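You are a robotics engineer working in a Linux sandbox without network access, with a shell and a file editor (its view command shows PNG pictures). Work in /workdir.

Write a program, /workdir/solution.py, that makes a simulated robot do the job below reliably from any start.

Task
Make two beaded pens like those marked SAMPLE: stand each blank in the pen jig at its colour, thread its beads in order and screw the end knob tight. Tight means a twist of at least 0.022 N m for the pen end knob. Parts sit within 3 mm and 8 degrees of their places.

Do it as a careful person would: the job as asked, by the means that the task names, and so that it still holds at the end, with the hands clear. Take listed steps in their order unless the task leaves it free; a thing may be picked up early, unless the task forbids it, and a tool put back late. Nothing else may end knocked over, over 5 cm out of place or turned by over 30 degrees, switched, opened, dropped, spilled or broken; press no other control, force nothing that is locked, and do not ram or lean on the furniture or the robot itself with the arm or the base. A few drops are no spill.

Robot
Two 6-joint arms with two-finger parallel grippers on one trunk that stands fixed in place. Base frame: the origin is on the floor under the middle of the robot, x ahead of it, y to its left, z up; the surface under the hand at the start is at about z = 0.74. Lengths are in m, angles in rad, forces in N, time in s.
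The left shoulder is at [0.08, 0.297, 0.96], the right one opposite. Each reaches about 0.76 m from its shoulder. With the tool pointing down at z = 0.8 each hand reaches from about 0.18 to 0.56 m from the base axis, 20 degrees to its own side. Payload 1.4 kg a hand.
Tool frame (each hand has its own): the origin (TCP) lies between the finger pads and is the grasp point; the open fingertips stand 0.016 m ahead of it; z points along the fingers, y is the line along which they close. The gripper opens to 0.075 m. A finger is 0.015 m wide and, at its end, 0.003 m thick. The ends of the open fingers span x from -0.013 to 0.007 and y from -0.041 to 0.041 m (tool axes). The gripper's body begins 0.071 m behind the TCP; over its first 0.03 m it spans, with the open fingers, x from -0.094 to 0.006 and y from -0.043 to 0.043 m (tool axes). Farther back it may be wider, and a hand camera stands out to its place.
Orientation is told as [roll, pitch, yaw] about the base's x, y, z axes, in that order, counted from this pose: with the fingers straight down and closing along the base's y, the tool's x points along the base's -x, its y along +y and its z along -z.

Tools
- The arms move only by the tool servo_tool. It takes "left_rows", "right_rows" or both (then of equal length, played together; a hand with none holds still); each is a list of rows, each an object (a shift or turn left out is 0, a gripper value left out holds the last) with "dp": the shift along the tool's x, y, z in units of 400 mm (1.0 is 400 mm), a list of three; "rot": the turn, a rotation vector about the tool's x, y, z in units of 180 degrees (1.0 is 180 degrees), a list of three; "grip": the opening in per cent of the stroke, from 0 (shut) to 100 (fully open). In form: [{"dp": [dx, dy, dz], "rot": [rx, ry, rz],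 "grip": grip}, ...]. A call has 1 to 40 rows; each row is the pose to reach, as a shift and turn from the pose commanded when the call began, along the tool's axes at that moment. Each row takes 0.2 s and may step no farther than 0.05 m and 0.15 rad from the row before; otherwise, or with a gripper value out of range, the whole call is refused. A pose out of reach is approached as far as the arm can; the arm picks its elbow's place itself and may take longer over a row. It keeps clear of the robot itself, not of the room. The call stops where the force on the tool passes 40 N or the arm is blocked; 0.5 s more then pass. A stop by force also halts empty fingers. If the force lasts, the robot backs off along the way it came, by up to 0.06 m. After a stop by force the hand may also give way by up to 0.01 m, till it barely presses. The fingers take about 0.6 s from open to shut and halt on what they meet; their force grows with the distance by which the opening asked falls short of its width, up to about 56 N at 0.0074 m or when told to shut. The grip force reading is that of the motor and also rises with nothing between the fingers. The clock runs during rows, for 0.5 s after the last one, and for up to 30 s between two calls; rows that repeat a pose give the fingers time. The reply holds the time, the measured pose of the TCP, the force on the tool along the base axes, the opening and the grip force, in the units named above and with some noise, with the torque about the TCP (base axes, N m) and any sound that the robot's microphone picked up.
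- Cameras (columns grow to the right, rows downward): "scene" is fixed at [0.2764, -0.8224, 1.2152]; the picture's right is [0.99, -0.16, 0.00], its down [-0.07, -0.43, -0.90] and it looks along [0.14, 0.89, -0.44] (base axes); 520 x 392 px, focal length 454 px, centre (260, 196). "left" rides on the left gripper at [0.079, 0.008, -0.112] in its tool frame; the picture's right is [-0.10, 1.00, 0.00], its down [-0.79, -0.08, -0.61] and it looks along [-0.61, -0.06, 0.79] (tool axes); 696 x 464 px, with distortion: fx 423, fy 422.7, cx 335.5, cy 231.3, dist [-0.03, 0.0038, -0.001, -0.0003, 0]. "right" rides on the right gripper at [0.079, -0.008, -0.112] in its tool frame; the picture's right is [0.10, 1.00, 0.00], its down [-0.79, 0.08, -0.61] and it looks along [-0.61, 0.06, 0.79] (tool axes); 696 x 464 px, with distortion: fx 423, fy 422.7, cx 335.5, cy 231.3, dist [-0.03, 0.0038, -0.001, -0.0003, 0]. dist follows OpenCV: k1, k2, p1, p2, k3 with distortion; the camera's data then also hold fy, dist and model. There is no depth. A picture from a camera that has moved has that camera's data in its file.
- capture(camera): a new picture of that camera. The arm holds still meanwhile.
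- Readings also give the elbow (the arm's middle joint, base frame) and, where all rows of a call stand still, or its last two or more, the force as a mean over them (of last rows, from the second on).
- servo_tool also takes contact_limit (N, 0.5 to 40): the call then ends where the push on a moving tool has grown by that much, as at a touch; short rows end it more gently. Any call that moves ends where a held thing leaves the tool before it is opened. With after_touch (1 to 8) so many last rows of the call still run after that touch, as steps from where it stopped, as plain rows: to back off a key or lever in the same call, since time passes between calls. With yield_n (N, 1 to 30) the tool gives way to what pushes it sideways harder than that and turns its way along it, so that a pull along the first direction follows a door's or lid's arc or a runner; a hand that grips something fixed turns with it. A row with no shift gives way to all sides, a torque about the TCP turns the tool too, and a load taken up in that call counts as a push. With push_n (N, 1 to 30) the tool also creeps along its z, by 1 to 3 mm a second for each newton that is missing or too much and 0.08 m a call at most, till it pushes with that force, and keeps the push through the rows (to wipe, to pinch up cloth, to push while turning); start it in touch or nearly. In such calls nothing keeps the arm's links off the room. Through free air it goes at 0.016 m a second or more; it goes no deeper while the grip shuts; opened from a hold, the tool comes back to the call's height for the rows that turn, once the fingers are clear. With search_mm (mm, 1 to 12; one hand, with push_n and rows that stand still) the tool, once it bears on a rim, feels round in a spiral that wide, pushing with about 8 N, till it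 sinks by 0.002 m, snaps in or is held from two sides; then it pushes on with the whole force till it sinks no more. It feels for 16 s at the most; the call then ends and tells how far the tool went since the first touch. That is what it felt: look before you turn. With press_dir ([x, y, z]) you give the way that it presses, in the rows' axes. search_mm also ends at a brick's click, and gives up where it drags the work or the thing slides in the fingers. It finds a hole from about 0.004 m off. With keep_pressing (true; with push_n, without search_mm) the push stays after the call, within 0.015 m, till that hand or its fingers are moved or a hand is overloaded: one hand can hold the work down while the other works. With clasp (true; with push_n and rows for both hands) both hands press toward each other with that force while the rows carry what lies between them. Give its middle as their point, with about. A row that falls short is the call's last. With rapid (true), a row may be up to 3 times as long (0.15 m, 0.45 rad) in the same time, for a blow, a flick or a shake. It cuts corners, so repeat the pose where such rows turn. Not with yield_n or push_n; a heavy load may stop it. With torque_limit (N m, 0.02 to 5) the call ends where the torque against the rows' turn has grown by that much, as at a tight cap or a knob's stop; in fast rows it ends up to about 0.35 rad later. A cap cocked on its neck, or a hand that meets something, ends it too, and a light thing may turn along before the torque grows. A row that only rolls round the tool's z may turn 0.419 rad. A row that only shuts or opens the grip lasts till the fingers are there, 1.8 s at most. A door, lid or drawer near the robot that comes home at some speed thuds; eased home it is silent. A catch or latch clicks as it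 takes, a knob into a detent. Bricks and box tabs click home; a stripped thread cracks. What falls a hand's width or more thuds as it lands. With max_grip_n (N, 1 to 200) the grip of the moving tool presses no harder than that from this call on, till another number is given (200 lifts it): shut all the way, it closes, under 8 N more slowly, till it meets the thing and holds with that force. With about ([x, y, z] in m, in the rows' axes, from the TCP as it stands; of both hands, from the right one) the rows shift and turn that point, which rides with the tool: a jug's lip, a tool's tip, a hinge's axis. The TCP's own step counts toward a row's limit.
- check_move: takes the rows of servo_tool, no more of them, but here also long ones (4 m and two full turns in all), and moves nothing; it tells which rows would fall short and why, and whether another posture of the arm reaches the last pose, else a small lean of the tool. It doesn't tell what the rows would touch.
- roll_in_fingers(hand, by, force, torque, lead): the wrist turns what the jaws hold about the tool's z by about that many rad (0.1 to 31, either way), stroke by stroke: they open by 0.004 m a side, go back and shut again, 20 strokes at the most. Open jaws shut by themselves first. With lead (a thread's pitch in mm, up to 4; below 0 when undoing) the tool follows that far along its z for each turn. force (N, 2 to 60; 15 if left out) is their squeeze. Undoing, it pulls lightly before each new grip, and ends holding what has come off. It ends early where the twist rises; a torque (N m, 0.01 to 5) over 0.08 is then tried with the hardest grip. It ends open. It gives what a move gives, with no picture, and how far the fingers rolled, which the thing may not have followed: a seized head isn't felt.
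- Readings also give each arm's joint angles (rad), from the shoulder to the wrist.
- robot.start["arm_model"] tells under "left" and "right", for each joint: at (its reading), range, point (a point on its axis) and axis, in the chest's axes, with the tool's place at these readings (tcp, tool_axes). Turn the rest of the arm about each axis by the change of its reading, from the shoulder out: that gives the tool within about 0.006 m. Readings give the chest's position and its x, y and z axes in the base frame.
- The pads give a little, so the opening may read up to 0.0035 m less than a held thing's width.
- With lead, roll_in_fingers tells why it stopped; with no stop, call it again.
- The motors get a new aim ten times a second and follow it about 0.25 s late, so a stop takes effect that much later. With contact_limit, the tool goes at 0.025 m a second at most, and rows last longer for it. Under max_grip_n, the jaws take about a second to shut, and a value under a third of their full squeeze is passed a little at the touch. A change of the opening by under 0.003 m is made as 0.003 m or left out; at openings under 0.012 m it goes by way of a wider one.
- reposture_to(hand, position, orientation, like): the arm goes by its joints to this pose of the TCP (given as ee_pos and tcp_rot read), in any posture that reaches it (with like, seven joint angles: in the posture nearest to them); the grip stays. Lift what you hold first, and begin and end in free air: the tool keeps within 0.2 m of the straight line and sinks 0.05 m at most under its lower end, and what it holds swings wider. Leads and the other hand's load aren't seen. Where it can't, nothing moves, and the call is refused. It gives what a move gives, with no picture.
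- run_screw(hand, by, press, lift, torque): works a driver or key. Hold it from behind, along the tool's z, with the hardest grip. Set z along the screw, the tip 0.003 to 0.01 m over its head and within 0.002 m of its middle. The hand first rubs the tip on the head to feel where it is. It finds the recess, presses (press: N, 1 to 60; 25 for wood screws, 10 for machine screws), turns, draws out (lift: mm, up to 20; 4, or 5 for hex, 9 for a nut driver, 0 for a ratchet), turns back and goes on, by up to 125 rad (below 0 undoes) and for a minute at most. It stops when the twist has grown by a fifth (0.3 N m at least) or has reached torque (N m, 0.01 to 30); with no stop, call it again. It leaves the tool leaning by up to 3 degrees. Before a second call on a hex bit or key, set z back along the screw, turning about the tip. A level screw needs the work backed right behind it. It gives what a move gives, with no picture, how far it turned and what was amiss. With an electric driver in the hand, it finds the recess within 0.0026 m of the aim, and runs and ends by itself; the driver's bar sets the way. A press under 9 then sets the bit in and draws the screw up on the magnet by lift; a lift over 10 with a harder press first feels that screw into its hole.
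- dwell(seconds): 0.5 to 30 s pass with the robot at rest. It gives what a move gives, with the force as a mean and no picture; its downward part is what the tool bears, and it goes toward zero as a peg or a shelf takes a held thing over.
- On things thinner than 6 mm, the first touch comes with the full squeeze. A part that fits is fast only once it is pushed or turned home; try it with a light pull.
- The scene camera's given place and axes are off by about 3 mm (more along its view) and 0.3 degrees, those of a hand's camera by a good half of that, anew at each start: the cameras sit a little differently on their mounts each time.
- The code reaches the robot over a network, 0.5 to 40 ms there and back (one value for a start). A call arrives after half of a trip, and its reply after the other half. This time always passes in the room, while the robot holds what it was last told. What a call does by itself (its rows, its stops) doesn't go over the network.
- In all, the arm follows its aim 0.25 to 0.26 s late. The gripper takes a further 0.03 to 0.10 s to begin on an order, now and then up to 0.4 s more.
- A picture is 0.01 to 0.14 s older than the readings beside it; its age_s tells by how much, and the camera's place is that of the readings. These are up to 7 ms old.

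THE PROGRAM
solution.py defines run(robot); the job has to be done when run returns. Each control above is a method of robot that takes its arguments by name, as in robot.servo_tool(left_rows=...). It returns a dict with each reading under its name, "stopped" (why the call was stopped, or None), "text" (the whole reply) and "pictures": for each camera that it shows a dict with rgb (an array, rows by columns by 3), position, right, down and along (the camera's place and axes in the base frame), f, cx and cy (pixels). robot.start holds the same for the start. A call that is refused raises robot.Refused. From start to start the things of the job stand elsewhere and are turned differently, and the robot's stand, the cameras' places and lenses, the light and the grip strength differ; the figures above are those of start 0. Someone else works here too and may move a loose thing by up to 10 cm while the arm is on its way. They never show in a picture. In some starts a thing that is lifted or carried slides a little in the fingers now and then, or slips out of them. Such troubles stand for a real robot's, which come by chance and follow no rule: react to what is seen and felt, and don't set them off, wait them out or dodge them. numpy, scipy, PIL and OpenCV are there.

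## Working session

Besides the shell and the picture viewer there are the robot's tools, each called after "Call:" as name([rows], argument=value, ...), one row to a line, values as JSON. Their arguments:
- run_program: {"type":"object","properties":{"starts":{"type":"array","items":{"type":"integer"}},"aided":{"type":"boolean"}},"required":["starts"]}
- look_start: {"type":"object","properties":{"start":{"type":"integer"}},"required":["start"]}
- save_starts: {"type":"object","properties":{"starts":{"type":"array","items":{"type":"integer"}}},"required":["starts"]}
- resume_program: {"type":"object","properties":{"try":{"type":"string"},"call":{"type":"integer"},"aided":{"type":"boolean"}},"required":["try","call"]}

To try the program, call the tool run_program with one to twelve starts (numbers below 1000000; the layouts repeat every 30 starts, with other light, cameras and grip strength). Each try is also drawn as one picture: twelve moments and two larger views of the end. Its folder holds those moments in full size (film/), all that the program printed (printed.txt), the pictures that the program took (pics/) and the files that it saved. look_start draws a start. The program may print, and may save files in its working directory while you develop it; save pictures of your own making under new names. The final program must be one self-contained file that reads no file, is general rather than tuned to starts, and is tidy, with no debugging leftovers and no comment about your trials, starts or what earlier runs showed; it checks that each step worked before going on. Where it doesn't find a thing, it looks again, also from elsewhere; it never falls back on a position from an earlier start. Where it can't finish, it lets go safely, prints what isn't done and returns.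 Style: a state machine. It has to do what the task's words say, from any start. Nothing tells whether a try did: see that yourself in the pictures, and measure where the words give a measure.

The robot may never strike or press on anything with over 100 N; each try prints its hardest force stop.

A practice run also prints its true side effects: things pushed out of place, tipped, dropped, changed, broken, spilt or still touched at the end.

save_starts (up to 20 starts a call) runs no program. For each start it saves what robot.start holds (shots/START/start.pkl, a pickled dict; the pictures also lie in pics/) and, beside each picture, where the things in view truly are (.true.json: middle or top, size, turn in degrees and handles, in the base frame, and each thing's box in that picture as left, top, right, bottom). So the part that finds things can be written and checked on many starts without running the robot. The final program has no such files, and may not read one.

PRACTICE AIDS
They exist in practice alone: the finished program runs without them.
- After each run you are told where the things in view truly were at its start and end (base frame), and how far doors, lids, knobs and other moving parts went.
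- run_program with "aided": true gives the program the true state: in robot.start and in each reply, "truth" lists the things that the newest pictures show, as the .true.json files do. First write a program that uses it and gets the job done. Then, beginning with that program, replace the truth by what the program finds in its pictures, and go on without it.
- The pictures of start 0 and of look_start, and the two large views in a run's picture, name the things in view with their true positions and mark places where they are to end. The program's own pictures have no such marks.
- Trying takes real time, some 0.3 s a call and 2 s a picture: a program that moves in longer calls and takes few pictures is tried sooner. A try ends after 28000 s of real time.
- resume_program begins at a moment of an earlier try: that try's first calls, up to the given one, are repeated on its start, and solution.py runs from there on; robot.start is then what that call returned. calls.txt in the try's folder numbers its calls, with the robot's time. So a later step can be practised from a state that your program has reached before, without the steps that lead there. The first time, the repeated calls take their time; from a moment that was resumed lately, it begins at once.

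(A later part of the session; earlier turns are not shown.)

```bash
cd /workdir && cat src/50_parts.py
```

```text
# ---------------------------------------------------------------- parts and their outlines

@dataclass(frozen=True)
class Colour:
    """A range of hue (degrees), saturation and brightness (the table has 100)."""
    hue: float
    spread: float
    pale: float
    vivid: float = 2.0
    dark: float = 22.0
    bright: float = 999.0
    bleaches: bool = False      # in strong light it shows as white

    def likeness(self, hsv):
        off = abs((hsv[..., 0] - self.hue + 180) % 360 - 180)
        terms = [(self.spread - off) / (0.4 * self.spread), (hsv[..., 1] - self.pale) / (0.03 + 0.25 * abs(self.pale)),
                 (self.vivid - hsv[..., 1]) / 0.06, (hsv[..., 2] - self.dark) / (1 + 0.25 * self.dark),
                 (self.bright - hsv[..., 2]) / (0.3 * self.bright)]
        glare = [(hsv[..., 2] - 135) / 30, (0.2 - hsv[..., 1]) / 0.06]
        return np.maximum(np.clip(terms, 0, 1).prod(0), self.bleaches * np.clip(glare, 0, 1).prod(0)).astype(np.float32)


def lathe(*profile):
    """Points of a solid of revolution from pairs of radius and height in mm."""
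    turns = np.arange(18) * 20 * DEG
    return np.array([(r * math.cos(a), r * math.sin(a), z) for r, z in profile for a in turns]) * [1.008 * MM, 1.008 * MM, MM]


def block(size, bevel):
    corners = np.array(list(itertools.product((-0.5, 0.5), repeat=3)))
    return np.vstack([corners * (np.array(size) - 2 * bevel * (1 - face)) for face in np.eye(3)]) * MM


@dataclass(eq=False)
class Kind:
    """A sort of part: its colour and the points whose hull is its shape, with z along its bore."""
    name: str
    colour: Colour
    points: np.ndarray
    bores: tuple = (-1, 1)      # the ends at which a hole shows
    square: bool = False        # it has to be gripped by opposite faces
    cut: tuple = ()             # the ends at which the shape merely leaves off
    ribbed: bool = False        # it has a ribbed dome
    blank: bool = False
    least: float = 0.55         # a poorer fit than this shows something else

    @property
    def size(self):
        return np.ptp(self.points, axis=0)

    @property
    def middle(self):
        return self.points.min(0) + self.size / 2

    @property
    def height(self):
        return self.size[2]

    @property
    def radius(self):
        return norm(self.points[:, :2]).max()

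    def unsteadiness(self, rotations):
        """From 0 where the part lies on a face or on its side to 1 where it needs something to lean on."""
        up = rotations[:, 2]
        steady = (up ** 4).sum(1) if self.square else up[:, 2] ** 4 + (1 - up[:, 2] ** 2) ** 2
        upside_down = np.maximum(-up[:, 2] - 0.2, 0) * (len(self.bores) == 1)
        return np.sqrt(np.maximum(2 - 2 * steady, 0)) * (self.points is not BALL) + 10 * upside_down


BALL = lathe(*[(math.sqrt(81 - z * z), z) for z in (-8, -6.2, -3.4, 0, 3.4, 6.2, 8)])
CUBE = block((15, 15, 15), 0.7)
PINK, TEAL = Colour(345, 22, 0.2), Colour(178, 30, 0.2)
WOOD, BRASS = Colour(30, 14, 0.28), Colour(44, 22, 0.16)
WHITE, BLACK = Colour(0, 999, -1, 0.18, 106), Colour(0, 999, -1, dark=0, bright=70)
GOLD = Kind('gold spacer', Colour(40, 15, 0.42), lathe((6.6, -4), (8, -2.6), (8, 2.6), (6.6, 4)))
KNOB = Kind('end knob', WHITE, bores=(-1,), ribbed=True, least=0.35,
            points=lathe((6.7, -7.75), (7, -7.2), (7, 0.8), (6.3, 3.8), (4.6, 6.1), (2.2, 7.4), (0, 7.75)))
CREAM = Kind('cream ball', Colour(48, 34, 0.055, 0.34, 65, bleaches=True), BALL)
DAISY = Kind('yellow daisy', Colour(52, 19, 0.24), lathe((9, -5), (10.1, -3.8), (10.1, 3.8), (9, 5)))
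BARREL = Kind('white barrel', WHITE, lathe((5, -10.5), (6.6, -6.5), (7.4, -2.2), (7.4, 2.2), (6.6, 6.5), (5, 10.5)))
BEADS = [GOLD, CREAM, DAISY, BARREL,
         Kind('pink ball', Colour(340, 19, 0.2, 0.68), BALL),
         Kind('green ball', Colour(116, 36, 0.2), BALL),
         Kind('blue ball', Colour(218, 24, 0.3), BALL),
         Kind('red book', Colour(0, 14, 0.48), block((18, 12, 22), 0.3), square=True),
         Kind('purple cube', Colour(270, 26, 0.26), CUBE, square=True),
         Kind('orange cube', Colour(24, 12, 0.5), CUBE, square=True)]
LOOKALIKES = [(CREAM, BARREL, KNOB), (GOLD, DAISY)]
# A blank's origin is the middle of its barrel.
BLANK_FOOT, BLANK_COLLAR, BLANK_TIP = -0.049, 0.039, 0.115
BLANKS = {name: Kind(f'{name} blank', colour, lathe((6, -35), (6, 35)), bores=(), blank=True)
          for name, colour in (('pink', PINK), ('teal', TEAL))}
RINGS = {name: Kind(f'{name} ring', colour, lathe((14, 0)), bores=())
         for name, colour in (('pink', Colour(328, 44, 0.08)), ('teal', TEAL))}
HOLDER = Kind('blank holder', WOOD, block((120, 60, 40), 0), bores=())
BOARD = Kind('bead board', Colour(36, 24, 0.16), block((180, 95, 12), 0), bores=())


def to_hsv(rgb):
    return cv2.cvtColor(np.ascontiguousarray(rgb, np.float32), cv2.COLOR_RGB2HSV)


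def blur(image, sigma):
    return cv2.GaussianBlur(image, (0, 0), sigma)


def slopes(image):
    return [cv2.Sobel(image, cv2.CV_32F, *order, scale=0.125) for order in ((1, 0), (0, 1))]


class Patch:
    """The piece of a picture where a part is expected, seen head-on, as evidence for that kind of part."""
    RAYS = np.stack([np.cos(np.arange(48) * 7.5 * DEG), np.sin(np.arange(48) * 7.5 * DEG)], 1).astype(np.float32)
    SIDES = RAYS[np.arange(48) % 3 != 2] @ rot_z(3.75 * DEG)[:2, :2].astype(np.float32)

    def __init__(self, view, pose, kind, hidden, margin=0.012):
        self.kind, self.middle = kind, kind.middle
        self.points = kind.points - self.middle
        point = pose.apply(self.middle)
        ahead = unit(point - view.camera.p)
        right = unit(np.cross(ahead, UP + 0.001))
        self.frame = Pose(view.camera.p, np.array([right, np.cross(ahead, right), ahead]).T)
        self.close = view.scale(point) > 2.4 / MM
        self.step = max(0.3 * MM, 0.7 / view.scale(point), norm(self.points).max() / 110)
        self.zoom = norm(point - view.camera.p) / self.step
        self.half = int((norm(self.points).max() + margin) / self.step)
        grid = (np.moveaxis(np.mgrid[:2 * self.half + 1, :2 * self.half + 1][::-1], 0, -1) - self.half) * self.step
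        pixels = view.project(point + grid @ self.frame.R[:, :2].T)
        self.rgb = sample(view.balanced(), pixels)
        clear = np.float32(view.inside(pixels, 1) & (sample(np.float32(hidden), pixels) < 0.01))
        inner = blur(cv2.erode(clear, np.ones((3, 3))), 1.0) ** 2
        usual = np.median(self.rgb.max(2)[clear > 0]) if clear.any() else 100
        likeness = kind.colour.likeness(to_hsv(blur(self.rgb, 0.7) * (100 / np.clip(usual, 40, 125))))
        shade = np.log(blur(self.rgb, 1.0) + 12)
        light = shade.mean(2, keepdims=True)
        across, down = slopes(np.dstack([light, 1.5 * (shade - light)]))
        xx, yy, xy = (across * across).sum(2), (down * down).sum(2), (across * down).sum(2)
        peak = cv2.dilate(xx + yy, np.ones((5, 5))) + 0.012 ** 2
        self.edges = np.dstack([(xx - yy) / peak, 2 * xy / peak, *(3.6 * s for s in slopes(blur(likeness, 1.3)))]) * inner[..., None]
        self.area = np.dstack([blur(likeness * clear, 1.5), clear, light])

    def pixels(self, local):
        return (local[..., :2] / local[..., 2:] * self.zoom + self.half).astype(np.float32)

    def outline(self, centres, axes):
        """For each pose: the middle in the patch, and points and normals around the outline."""
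        middle = self.pixels(centres)[:, None]
        corners = self.pixels(centres[:, None] + self.points @ axes.transpose(0, 2, 1)) - middle
        rim = np.take_along_axis(corners, (corners @ self.RAYS.T).argmax(1)[..., None], 1)
        chords = np.roll(rim, -1, 1) - rim
        lengths = norm(chords).astype(float) + 1e-4
        walked = np.cumsum(lengths / lengths.sum(1, keepdims=True))
        wanted = (np.arange(len(rim) * 40) + 0.5) / 40
        k = np.searchsorted(walked, wanted)
        left = (walked[k] - wanted) * np.repeat(lengths.sum(1), 40)
        along = unit(chords.reshape(-1, 2)[k])
        points = (rim + chords).reshape(-1, 2)[k] - left[:, None] * along
        return middle, points.reshape(-1, 40, 2), (along[:, ::-1] * [1, -1]).reshape(-1, 40, 2)

    def colouring(self, centres):
        """For upright parts at these places: the share of the near side that has their colour, less that beside them."""
        near = -unit(level(self.frame.R[:, 2]))
        radius, height = self.kind.size[:2].mean() / 2, self.kind.height
        face = [0.9 * radius * rot_z(turn) @ near + rise * height * UP
                for turn in np.linspace(-0.8, 0.8, 5) for rise in np.linspace(-0.35, 0.35, 5)]
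        beside = [(self.kind.radius + 1.2 * MM) * sign * self.frame.R[:, 0] for sign in (-1, 1)]
        face, beside = (sample(self.area, self.pixels(self.frame.local(centres[:, None] + spots)))[..., 0].mean(1)
                        for spots in (face, beside))
        return face - 0.5 * beside

    @staticmethod
    def across(edges, normal):
        """From 1 where an edge in the picture runs across the normal to -1 where it runs along it."""
        x, y = normal[..., 0], normal[..., 1]
        return (x * x - y * y) * edges[..., 0] + 2 * x * y * edges[..., 1]

    def match(self, positions, rotations):
        """How well the part in each of these poses explains the patch, and how much of its outline is in view."""
        centres, axes = self.frame.local(positions + rotations @ self.middle), self.frame.R.T @ rotations
        middle, rim, normal = self.outline(centres, axes)
        bore = axes[:, :, 2]
        counts = np.ones(rim.shape[:2])
        for end in self.kind.cut:
            counts *= end * (normal * unit(bore[:, None, :2])).sum(2) < 0.3
        edges = sample(self.edges, middle + rim)
        contour = self.across(edges, normal) - 0.6 * (normal * edges[..., 2:]).sum(2)
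        inside, outside = sample(self.area, middle + 0.65 * rim), sample(self.area, middle + rim + 1.8 * MM / self.step * normal)
        score = ((contour + 0.6 * (inside[..., 0] - outside[..., 0])) * counts).sum(1) / counts.sum(1)
        for end in self.kind.bores:
            mouth = centres + end * self.kind.height / 2 * bore
            facing = np.clip((-end * (bore * unit(mouth)).sum(1) - 0.2) / 0.35, 0, 1)
            ring = self.RAYS[::6] @ axes[:, :, :2].transpose(0, 2, 1)
            hole, land = (sample(self.area, self.pixels(mouth[:, None] + r * ring)) for r in (1.1 * MM, 3.6 * MM))
            dark = np.tanh((land[..., 2] - hole[..., 2].mean(1, keepdims=True)) / 0.25) * land[..., 1] * hole[..., 1]
            score += 0.5 * facing * (np.sort(dark, 1)[:, :6].mean(1) - 0.25 * hole[..., 1].mean(1))
        if self.kind.ribbed and self.close:
            ring = self.RAYS[::2] @ axes[:, :, :2].transpose(0, 2, 1)
            dome = centres[:, None] + 6.2 * MM * ring + 3.4 * MM * bore[:, None]
            facing = np.maximum(-((0.9 * ring + 0.44 * bore[:, None]) * unit(dome)).sum(2) - 0.25, 0)
            ribs = unit((0.9 * bore[:, None] - 0.44 * ring)[..., :2])
            score -= (self.across(sample(self.edges, self.pixels(dome)), ribs) * facing).sum(1) / (facing.sum(1) + 1)
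        return score, (sample(self.area, middle + rim)[..., 1] * counts).sum(1) / counts.sum(1)


@dataclass
class Fit:
    pose: Pose
    score: float        # the match, less the doubt about the pose
    quality: float      # the match of what is in view
    seen: float         # the share of the outline that is in view


def fit_pose(patches, guesses, spread, turn=(0, 0, 0), doubt=None, rounds=9, keep=4):
    """Climb from the best guesses to the pose that the patches show.

    spread maps unit noise to a shift, turn scales the noise about the part's own axes, and
    doubt(positions, rotations) is taken off the match."""
    random = np.random.default_rng(0)

    def judge(positions, rotations):
        score, seen = np.mean([patch.match(positions, rotations) for patch in patches], 0)
        return score - (doubt(positions, rotations) if doubt else 0), score, seen

    positions, rotations = np.array([g.p for g in guesses]), np.array([g.R for g in guesses])
    best = np.argsort(-judge(positions, rotations)[0])[:keep]
    positions, rotations = positions[best], rotations[best]
    brood = 120 // len(best)
    for size in np.geomspace(1, 0.07, rounds):
        noise = random.normal(size=(len(best), brood, 6)) * size
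        noise[:, 0] = 0
        noise[:, 1::3, 3:] = 0
        positions = (positions[:, None] + noise[..., :3] @ np.transpose(spread)).reshape(-1, 3)
        rotations = np.repeat(rotations, brood, 0) @ Rotation.from_rotvec(noise[..., 3:].reshape(-1, 3) * turn).as_matrix()
        worth, score, seen = judge(positions, rotations)
        best = worth.reshape(-1, brood).argmax(1) + brood * np.arange(len(best))
        positions, rotations = positions[best], rotations[best]
    k = worth[best].argmax()
    return Fit(Pose(positions[k], rotations[k]), worth[best[k]], score[best[k]] / max(seen[best[k]], 0.35), seen[best[k]])



def forgiving(patches, fit):
    """The same fit, judged with each picture allowed to be a little off."""
    offsets = np.array([(u, v, 0) for u in np.linspace(-2, 2, 9) for v in np.linspace(-2, 2, 9)])
    gains = []
    for patch in patches:
        score = patch.match(fit.pose.p + MM * offsets @ patch.frame.R.T, np.tile(fit.pose.R, (len(offsets), 1, 1)))[0]
        gains.append((score - 0.02 * norm(offsets) ** 2).max() - score[len(offsets) // 2])
    return Fit(fit.pose, fit.score + np.mean(gains), fit.quality + np.mean(gains) / max(fit.seen, 0.35), fit.seen)


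def track(patches, prior, reach, turn=(0, 0, 0), trust=0.25):
    """Fit a pose that is expected within reach of prior and within these turns about its own axes."""
    noise = np.random.default_rng(1).normal(size=(400, 6)) * np.linspace(0, 1, 400)[:, None]
    guesses = [Pose(prior.p + n[:3] * reach / 2, prior.R @ rot_exp(n[3:] * turn)) for n in noise]

    def doubt(positions, rotations):
        shift = norm(positions - prior.p) / (3 * MM)
        twist = (2 - 2 * rotations[:, :, 2] @ prior.R[:, 2]) / (10 * DEG) ** 2
        return trust * (np.log1p(shift ** 2 / 2) + 0.6 * np.log1p(twist / 2))

    return fit_pose(patches, guesses, 1.5 * MM * np.eye(3), np.minimum(turn, 0.1), doubt, 11)
```

```bash
cd /workdir && cat src/60_scene.py
```

```text
# ---------------------------------------------------------------- what stands on the table

JIG_TOP, SAMPLE_TOP, HOLDER_TOP = TABLE + 0.05, TABLE + 0.045, TABLE + 0.04
FELT, RIM = TABLE + 0.008, TABLE + 0.012
STANDING = TABLE + 0.055        # the height of a standing blank's origin
TIP = STANDING + BLANK_TIP      # the height of the rod's tip
STACK = 0.07                    # the beads of one pen
CELL = 2 * MM
GRID = np.moveaxis(np.mgrid[0.17:0.8:CELL, -0.62:0.5:CELL], 0, -1)
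ANY_WAY = Rotation.random(700, random_state=0).as_matrix()


@dataclass(eq=False)
class Part:
    kind: Kind
    pose: Pose
    quality: float = 0.0
    checked: bool = False       # a hand has had a close look at it

    @property
    def axis(self):
        return self.pose.R[:, 2]

    @property
    def claim(self):
        """Which of two fits at one place to believe; a knob is so plain that a bead would fit as one too."""
        return self.quality - 0.25 * (self.kind is KNOB)

    @property
    def upright(self):
        return abs(self.axis[2]) > math.cos(12 * DEG)

    @property
    def solids(self):
        body = Solid.around(self.pose.apply(self.kind.points))
        if self.kind.blank:
            return [body, Solid.around(self.pose.apply(lathe((1.5, BLANK_FOOT / MM), (1.5, BLANK_TIP / MM))))]
        if not self.kind.square and abs(self.axis[2]) > 0.99:
            return [Solid(body.x, body.y, body.low, body.high, self.kind.radius)]
        return [body]


def mosaic(views, z, solids=()):
    """The median of what the pictures show at one height, as hue, saturation and brightness on the grid."""
    points = np.dstack([GRID, np.full(GRID.shape[:2], z)])
    layers = []
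    for view in views:
        colour = view.table_colour()
        exposure = 1 if colour is None else 100 / np.mean(colour * view.gain)
        image = view.balanced() * np.float32(exposure)
        image[view.cover(5) | view.mask([solid.corners for solid in solids], 2)] = np.nan
        pixels, sight = view.project(points), points - view.camera.p
        layers.append(sample(image, pixels))
        layers[-1][~view.inside(pixels) | (norm(sight) > 0.52) | (unit(sight)[..., 2] > -0.45)
                   | (sight @ view.camera.R[:, 2] < 0.05)] = np.nan
    layers = np.sort(layers, 0)
    count = np.isfinite(layers).sum(0, keepdims=True)
    return to_hsv(np.nan_to_num(np.take_along_axis(layers, count // 2, 0)[0]))


def peaks(response, count, least):
    """The grid places of the highest local maxima."""
    tops = np.argwhere((response == cv2.dilate(response, np.ones((7, 7)))) & (response > least))
    return [GRID[tuple(top)] for top in sorted(tops, key=lambda top: -response[tuple(top)])[:count]]


def blobs(image, sigma=2.6):
    """High at bright spots, but not along bright lines."""
    across, down = slopes(blur(image, sigma))
    (xx, xy), (_, yy) = slopes(across), slopes(down)
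    return -4 * sigma ** 2 * ((xx + yy) / 2 + np.hypot((xx - yy) / 2, xy))


def evened(hsv):
    """A mosaic with the shading of the table taken out."""
    usual = cv2.medianBlur(np.uint8(np.where(hsv[..., 2] > 0, hsv[..., 2], 100).clip(0, 255)), 21)
    return hsv * np.dstack([np.ones(usual.shape + (2,)), 100 / np.clip(usual, 50, 125)])


def cell_at(place):
    return tuple(np.clip(np.round((place[:2] - GRID[0, 0]) / CELL).astype(int), 0, np.array(GRID.shape[:2]) - 1))


def footprint(solids, grow):
    mask = np.zeros(GRID.shape[:2], np.uint8)
    for solid in solids:
        corners = (dataclasses.replace(solid, radius=solid.radius + grow).corners[:, :2] - GRID[0, 0]) / CELL
        cv2.fillConvexPoly(mask, cv2.convexHull(np.int32(np.round(corners[:, ::-1]))), 1)
    return mask > 0


def patches_of(kind, point, views, solids=(), most=5, margin=0.012):
    """Evidence from the nearest pictures in which the point is in plain view."""
    patches = []
    for view in sorted(views, key=lambda view: norm(view.camera.p - point)):
        pixel = view.project(point)
        if view.camera.local(point)[2] > 0.05 and view.inside(pixel, 8) and len(patches) < most:
            hidden = view.cover(2) | view.mask([s.corners for s in solids if s.may_hide(point, view.camera.p)], 2)
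            if not hidden[int(pixel[1]), int(pixel[0])]:
                patches.append(Patch(view, Pose(point, np.eye(3)), kind, hidden, margin))
    return patches


def stub(blank):
    """What shows of a standing blank's barrel, about the blank's own origin."""
    return Kind(blank.name, blank.colour, lathe((6, 0), (6, 35)), bores=(), cut=(-1,))


def scatter(point, reach, step, turns=(0,)):
    offsets = np.arange(-reach, reach + step / 2, step)
    return [Pose(point + [dx, dy, 0], rot_z(turn)) for dx in offsets for dy in offsets for turn in turns]


def fit_upright(kind, point, views, solids=(), reach=0.006, turns=(0,)):
    """Fit an upright thing whose height is known."""
    patches = patches_of(kind, point, views, solids, margin=reach + 0.008)
    if not patches:
        return Fit(Pose(point, np.eye(3)), 0.0, 0.0, 0.0)
    return fit_pose(patches, scatter(point, reach, reach / 3, turns), np.diag([reach / 3, reach / 3, MM]),
                    (0, 0, 0.06 * (len(turns) > 1)), lambda p, R: 0.02 * ((p[:, 2] - point[2]) / MM) ** 2)


class Scene:
    """The jig, the samples, the loose things and how far each pen has got."""

    def __init__(self):
        self.holes = {}         # the mouth of each colour's hole in the jig
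        self.samples = {}       # the origin of each colour's sample pen
        self.fixtures = []
        self.holder = []
        self.boards = []
        self.clutter = []
        self.parts = []
        self.pens = {}          # what is threaded on each blank that stands in the jig

    def on_axis(self, name, z):
        return np.r_[self.holes[name][:2], z]

    def stack_top(self, name, count=None):
        """The height up to which a pen is filled by its first so many parts."""
        return STANDING + BLANK_COLLAR + sum(kind.height for kind in self.pens[name][:count])

    def pen_solids(self, name):
        x, y, _ = self.holes[name]
        collar, top = self.stack_top(name, 0), self.stack_top(name) + 0.004 * (KNOB in self.pens[name])
        solids = [Solid(x, y, TABLE, collar, 0.008), Solid(x, y, TABLE, TIP, 0.004)]
        return solids + [Solid(x, y, collar, top, 0.013)] * bool(self.pens[name])

    def tall_solids(self, without=None):
        return (self.fixtures + self.holder + [s for name in self.pens if name != without for s in self.pen_solids(name)]
                + [s for part in self.parts if part.kind.blank and part is not without for s in part.solids])

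    def space(self, without=None):
        """Everything that the arms have to keep clear of, but for one part or the pen of one colour."""
        solids = self.tall_solids(without) + self.clutter
        solids += [s for part in self.parts if not part.kind.blank and part is not without for s in part.solids]
        for board in self.boards:
            solids.append(dataclasses.replace(board, high=FELT))
            for sign in (-1, 1):
                end, side = board.frame.apply(sign * (board.halves - 2 * MM) * np.eye(3)[:2])
                solids += [Solid(*end[:2], TABLE, RIM, 0, 4 * MM, board.width, board.yaw),
                           Solid(*side[:2], TABLE, RIM, 0, board.length, 4 * MM, board.yaw)]
        return Space(solids)

    def supports(self, point):
        """The heights on which a thing at this place may rest."""
        for board in self.boards:
            inside = (board.halves - abs(board.frame.local(point)))[:2].min()
            if inside > -0.008:
                return np.array([FELT] if inside > 0.014 else [TABLE, FELT, RIM])
        return np.array([TABLE])

    def find_fixtures(self, views):
        """The jig and the block of samples each bear a pink and a teal ring, the one on wood, the other on white."""
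        top = mosaic(views, (JIG_TOP + SAMPLE_TOP) / 2)
        distance = norm(np.moveaxis(np.mgrid[-10:11, -10:11], 0, -1)) * CELL
        ring, land = abs(distance - 0.0105) < 0.003, distance > 0.016
        template = np.float32(ring / ring.sum() - 0.5 * land / land.sum())
        pinks, teals = (peaks(cv2.filter2D(kind.colour.likeness(top), -1, template), 8, 0.12) for kind in RINGS.values())
        pairs = [(a, b) for a in pinks for b in teals if abs(norm(a - b) - 0.07) < 0.012]
        wood, white = (blur(colour.likeness(top), 3) for colour in (WOOD, Colour(0, 999, -1, 0.2, 130)))
        jigs = [[fit_upright(kind, np.r_[place, JIG_TOP], views) for kind, place in zip(RINGS.values(), pair)]
                for pair in pairs if wood[cell_at(np.mean(pair, 0))] > 0.5]
        samples = next((pair for pair in pairs if white[cell_at(np.mean(pair, 0))] > 0.3), None)
        if not jigs or samples is None:
            raise Setback('the jig or the samples are not in view')
        rings = max(jigs, key=lambda fits: min(fit.quality for fit in fits))
        pens = [fit_upright(stub(kind), np.r_[place, STANDING - JIG_TOP + SAMPLE_TOP], views, reach=0.012)
                for kind, place in zip(BLANKS.values(), samples)]
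        if min(fit.quality for fit in rings + pens) < 0.5:
            raise Setback('the jig or the samples are not seen clearly')
        self.holes = {name: np.r_[fit.pose.p[:2], JIG_TOP] for name, fit in zip(BLANKS, rings)}
        self.samples = {name: fit.pose.p for name, fit in zip(BLANKS, pens)}
        self.fixtures = [Solid(x, y, TABLE, TABLE + 0.185, 0.012) for x, y, _ in self.samples.values()]
        for (a, b), high in ((self.holes.values(), JIG_TOP), (self.samples.values(), SAMPLE_TOP)):
            x, y, _ = (a + b) / 2
            self.fixtures += [Solid(x, y, TABLE, high, 0, 0.13, 0.06, heading(a - b)),
                              Solid(x, y, TABLE, TABLE + 0.003, 0, 0.17, 0.02, heading(a - b))]

    def read_sample(self, name, views):
        """The row of beads, from the collar up, that best explains a sample pen; each picture may be a little off in height."""
        collar = self.samples[name] + BLANK_COLLAR * UP
        full, slack = round(STACK / MM), 6
        worth = {}
        for kind in BEADS:
            centres = collar + (np.arange(-slack, full + slack) * MM + kind.height / 2)[:, None] * UP
            patches = patches_of(kind, collar + STACK / 2 * UP, views, most=6, margin=0.042)
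            worth[kind] = round(kind.height / MM), np.array([patch.colouring(centres) for patch in patches])
        if len(patches) < 2:
            raise Setback(f'the {name} sample is not in view')

        def rows(beads, height, total):
            if height == full:
                yield total.max(1).mean() / full - 0.02 * len(beads), beads
            for kind, (step, table) in worth.items():
                if height + step <= full:
                    yield from rows(beads + [kind], height + step, total + step * table[:, height:height + 2 * slack + 1])

        merit, beads = max(rows([], 0, 0), key=lambda row: row[0])
        if merit < 0.25:
            raise Setback(f'the {name} sample is not seen clearly')
        return beads

    def find_loose(self, views):
        """Make the list of loose things anew."""
        self.holder, self.boards, self.clutter, self.parts = [], [], [], []
        self.find_holder(views)
        low = mosaic(views, RIM, self.tall_solids())
        self.find_boards(BOARD.colour.likeness(low), views)
        layers = [evened(layer) for layer in (low, mosaic(views, TABLE + 0.006, self.tall_solids()))]
        found = []
        for kind in BEADS + [KNOB]:
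            response = np.max([blobs(kind.colour.likeness(layer)) for layer in layers], 0)
            for place in peaks(response, 18 if kind in (GOLD, KNOB) else 10, 0.18):
                found.append(self.locate(kind, np.r_[place, self.supports(np.r_[place, 0])[0] + kind.height / 2], views))
        for part in sorted(filter(None, found), key=lambda part: -part.claim):
            if all(norm(part.pose.p - other.pose.p) > 0.012 for other in self.parts):
                self.parts.append(part)
        known = footprint(self.tall_solids() + self.boards + [s for part in self.parts for s in part.solids], 0.008)
        odd = (low[..., 2] > 0) & ~known & ((low[..., 1] > 0.25) | (abs(low[..., 2] - 105) > 60))
        odd = cv2.morphologyEx(cv2.morphologyEx(np.uint8(odd), cv2.MORPH_CLOSE, np.ones((3, 3))), cv2.MORPH_OPEN, np.ones((4, 4)))
        labels, count = ndimage.label(odd)
        for label in range(1, count + 1):
            solid = Solid.around(np.c_[GRID[labels == label], np.full((labels == label).sum(), TABLE)])
            solid.high += 0.026 if min(solid.length, solid.width) < 0.045 else 0.15
            self.clutter.append(solid)

    def find_holder(self, views):
        wood = WOOD.likeness(mosaic(views, HOLDER_TOP)) * ~footprint(self.fixtures, 0.008)
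        for place in peaks(blur(wood, 10), 1, 0.45):
            holder = fit_upright(HOLDER, np.r_[place, HOLDER_TOP - HOLDER.height / 2], views, self.tall_solids(),
                                 0.021, np.arange(0, 180, 9) * DEG).pose
            self.holder = [Solid(*holder.p[:2], TABLE, HOLDER_TOP, 0, *HOLDER.size[:2], heading(holder.R[:, 0]))]
            for kind in (kind for name, kind in BLANKS.items() if name not in self.pens):
                fits = [fit_upright(stub(kind), np.r_[holder.apply([x, 0, 0])[:2], STANDING - MM], views, reach=0.009)
                        for x in (-0.03, 0.03)]
                best = max(fits, key=lambda fit: fit.quality)
                if best.quality > 0.7:
                    self.parts.append(Part(kind, best.pose, best.quality))

    def find_boards(self, wood, views):
        offsets = np.moveaxis(np.mgrid[-56:57, -56:57], 0, -1) * CELL
        turns = np.arange(0, 180, 2) * DEG
        responses = []
        for turn in turns:
            inside = (BOARD.size[:2] / 2 - abs(offsets @ rot_z(turn)[:2, :2])).min(-1)
            rim, felt = abs(inside - 2 * MM) < 3 * MM, inside > 8 * MM
            responses.append(cv2.filter2D(wood, -1, np.float32(rim / rim.sum() - felt / felt.sum()), borderType=cv2.BORDER_CONSTANT))
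        for place in peaks(np.max(responses, 0), 6, 0.41):
            if all(norm(place - [board.x, board.y]) > 0.09 for board in self.boards):
                turn = turns[np.argmax([response[cell_at(place)] for response in responses])]
                fit = fit_upright(BOARD, np.r_[place, RIM - BOARD.height / 2], views, self.tall_solids(), 0.003,
                                  (turn - DEG, turn + DEG))
                self.boards.append(Solid(*fit.pose.p[:2], TABLE, RIM, 0, *BOARD.size[:2], heading(fit.pose.R[:, 0])))

    def locate(self, kind, point, views):
        """The part of this kind that rests near a point, however it lies; None if the pictures show none."""
        patches = patches_of(kind, point, views, self.tall_solids())
        if not patches:
            return None
        supports = self.supports(point)

        def doubt(positions, rotations):
            lowest = positions[:, 2] + (rotations[:, 2] @ kind.points.T).min(1)
            return (0.012 * (abs(lowest[:, None] - supports).min(1) / MM) ** 2
                    + (0.2 if len(supports) == 1 else 0.08) * kind.unsteadiness(rotations))

        def resting(place, R):
            return [Pose(np.r_[place[:2], support - (kind.points @ R[2]).min()], R) for support in supports]

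        turns = np.arange(0, 180, 15) * DEG if kind.square else (0,)
        guesses = [pose for guess in scatter(point, 0.005, 0.0025, turns) for pose in resting(guess.p, guess.R)]
        best = forgiving(patches, fit_pose(patches, guesses, 1.5 * MM * np.eye(3), (0, 0, 0.12 * kind.square), doubt))
        if best.quality < 0.4:
            return None
        guesses = [pose for R in ANY_WAY[::len(supports)] for pose in resting(best.pose.p, R)]
        turn = (0.15, 0.15, 0.15 * kind.square)
        tilted = forgiving(patches, fit_pose(patches, guesses, 1.5 * MM * np.eye(3), turn, doubt, 12, 8))
        if tilted.score > best.score + 0.03 and not Part(kind, tilted.pose).upright:
            best = tilted
        quality = best.quality * min(1.0, 0.55 + 0.25 * best.seen * len(patches))
        return Part(kind, best.pose, quality) if quality > (0.45 if kind is KNOB else 0.7) else None

    def shows_part(self, name, index, views):
        """Whether the pictures show a pen's part where it belongs on the rod; None if they do not show that place."""
        kind = self.pens[name][index]
        point = self.on_axis(name, self.stack_top(name, index) + kind.height / 2 + 0.003 * (kind is KNOB))
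        patches = patches_of(kind, point, views, self.tall_solids(name))
        if not patches:
            return None
        turns = (0, 0, 1.0 * kind.square)
        return forgiving(patches, track(patches, Pose(point, np.eye(3)), 0.006, turns, 0.1)).quality > kind.least
```

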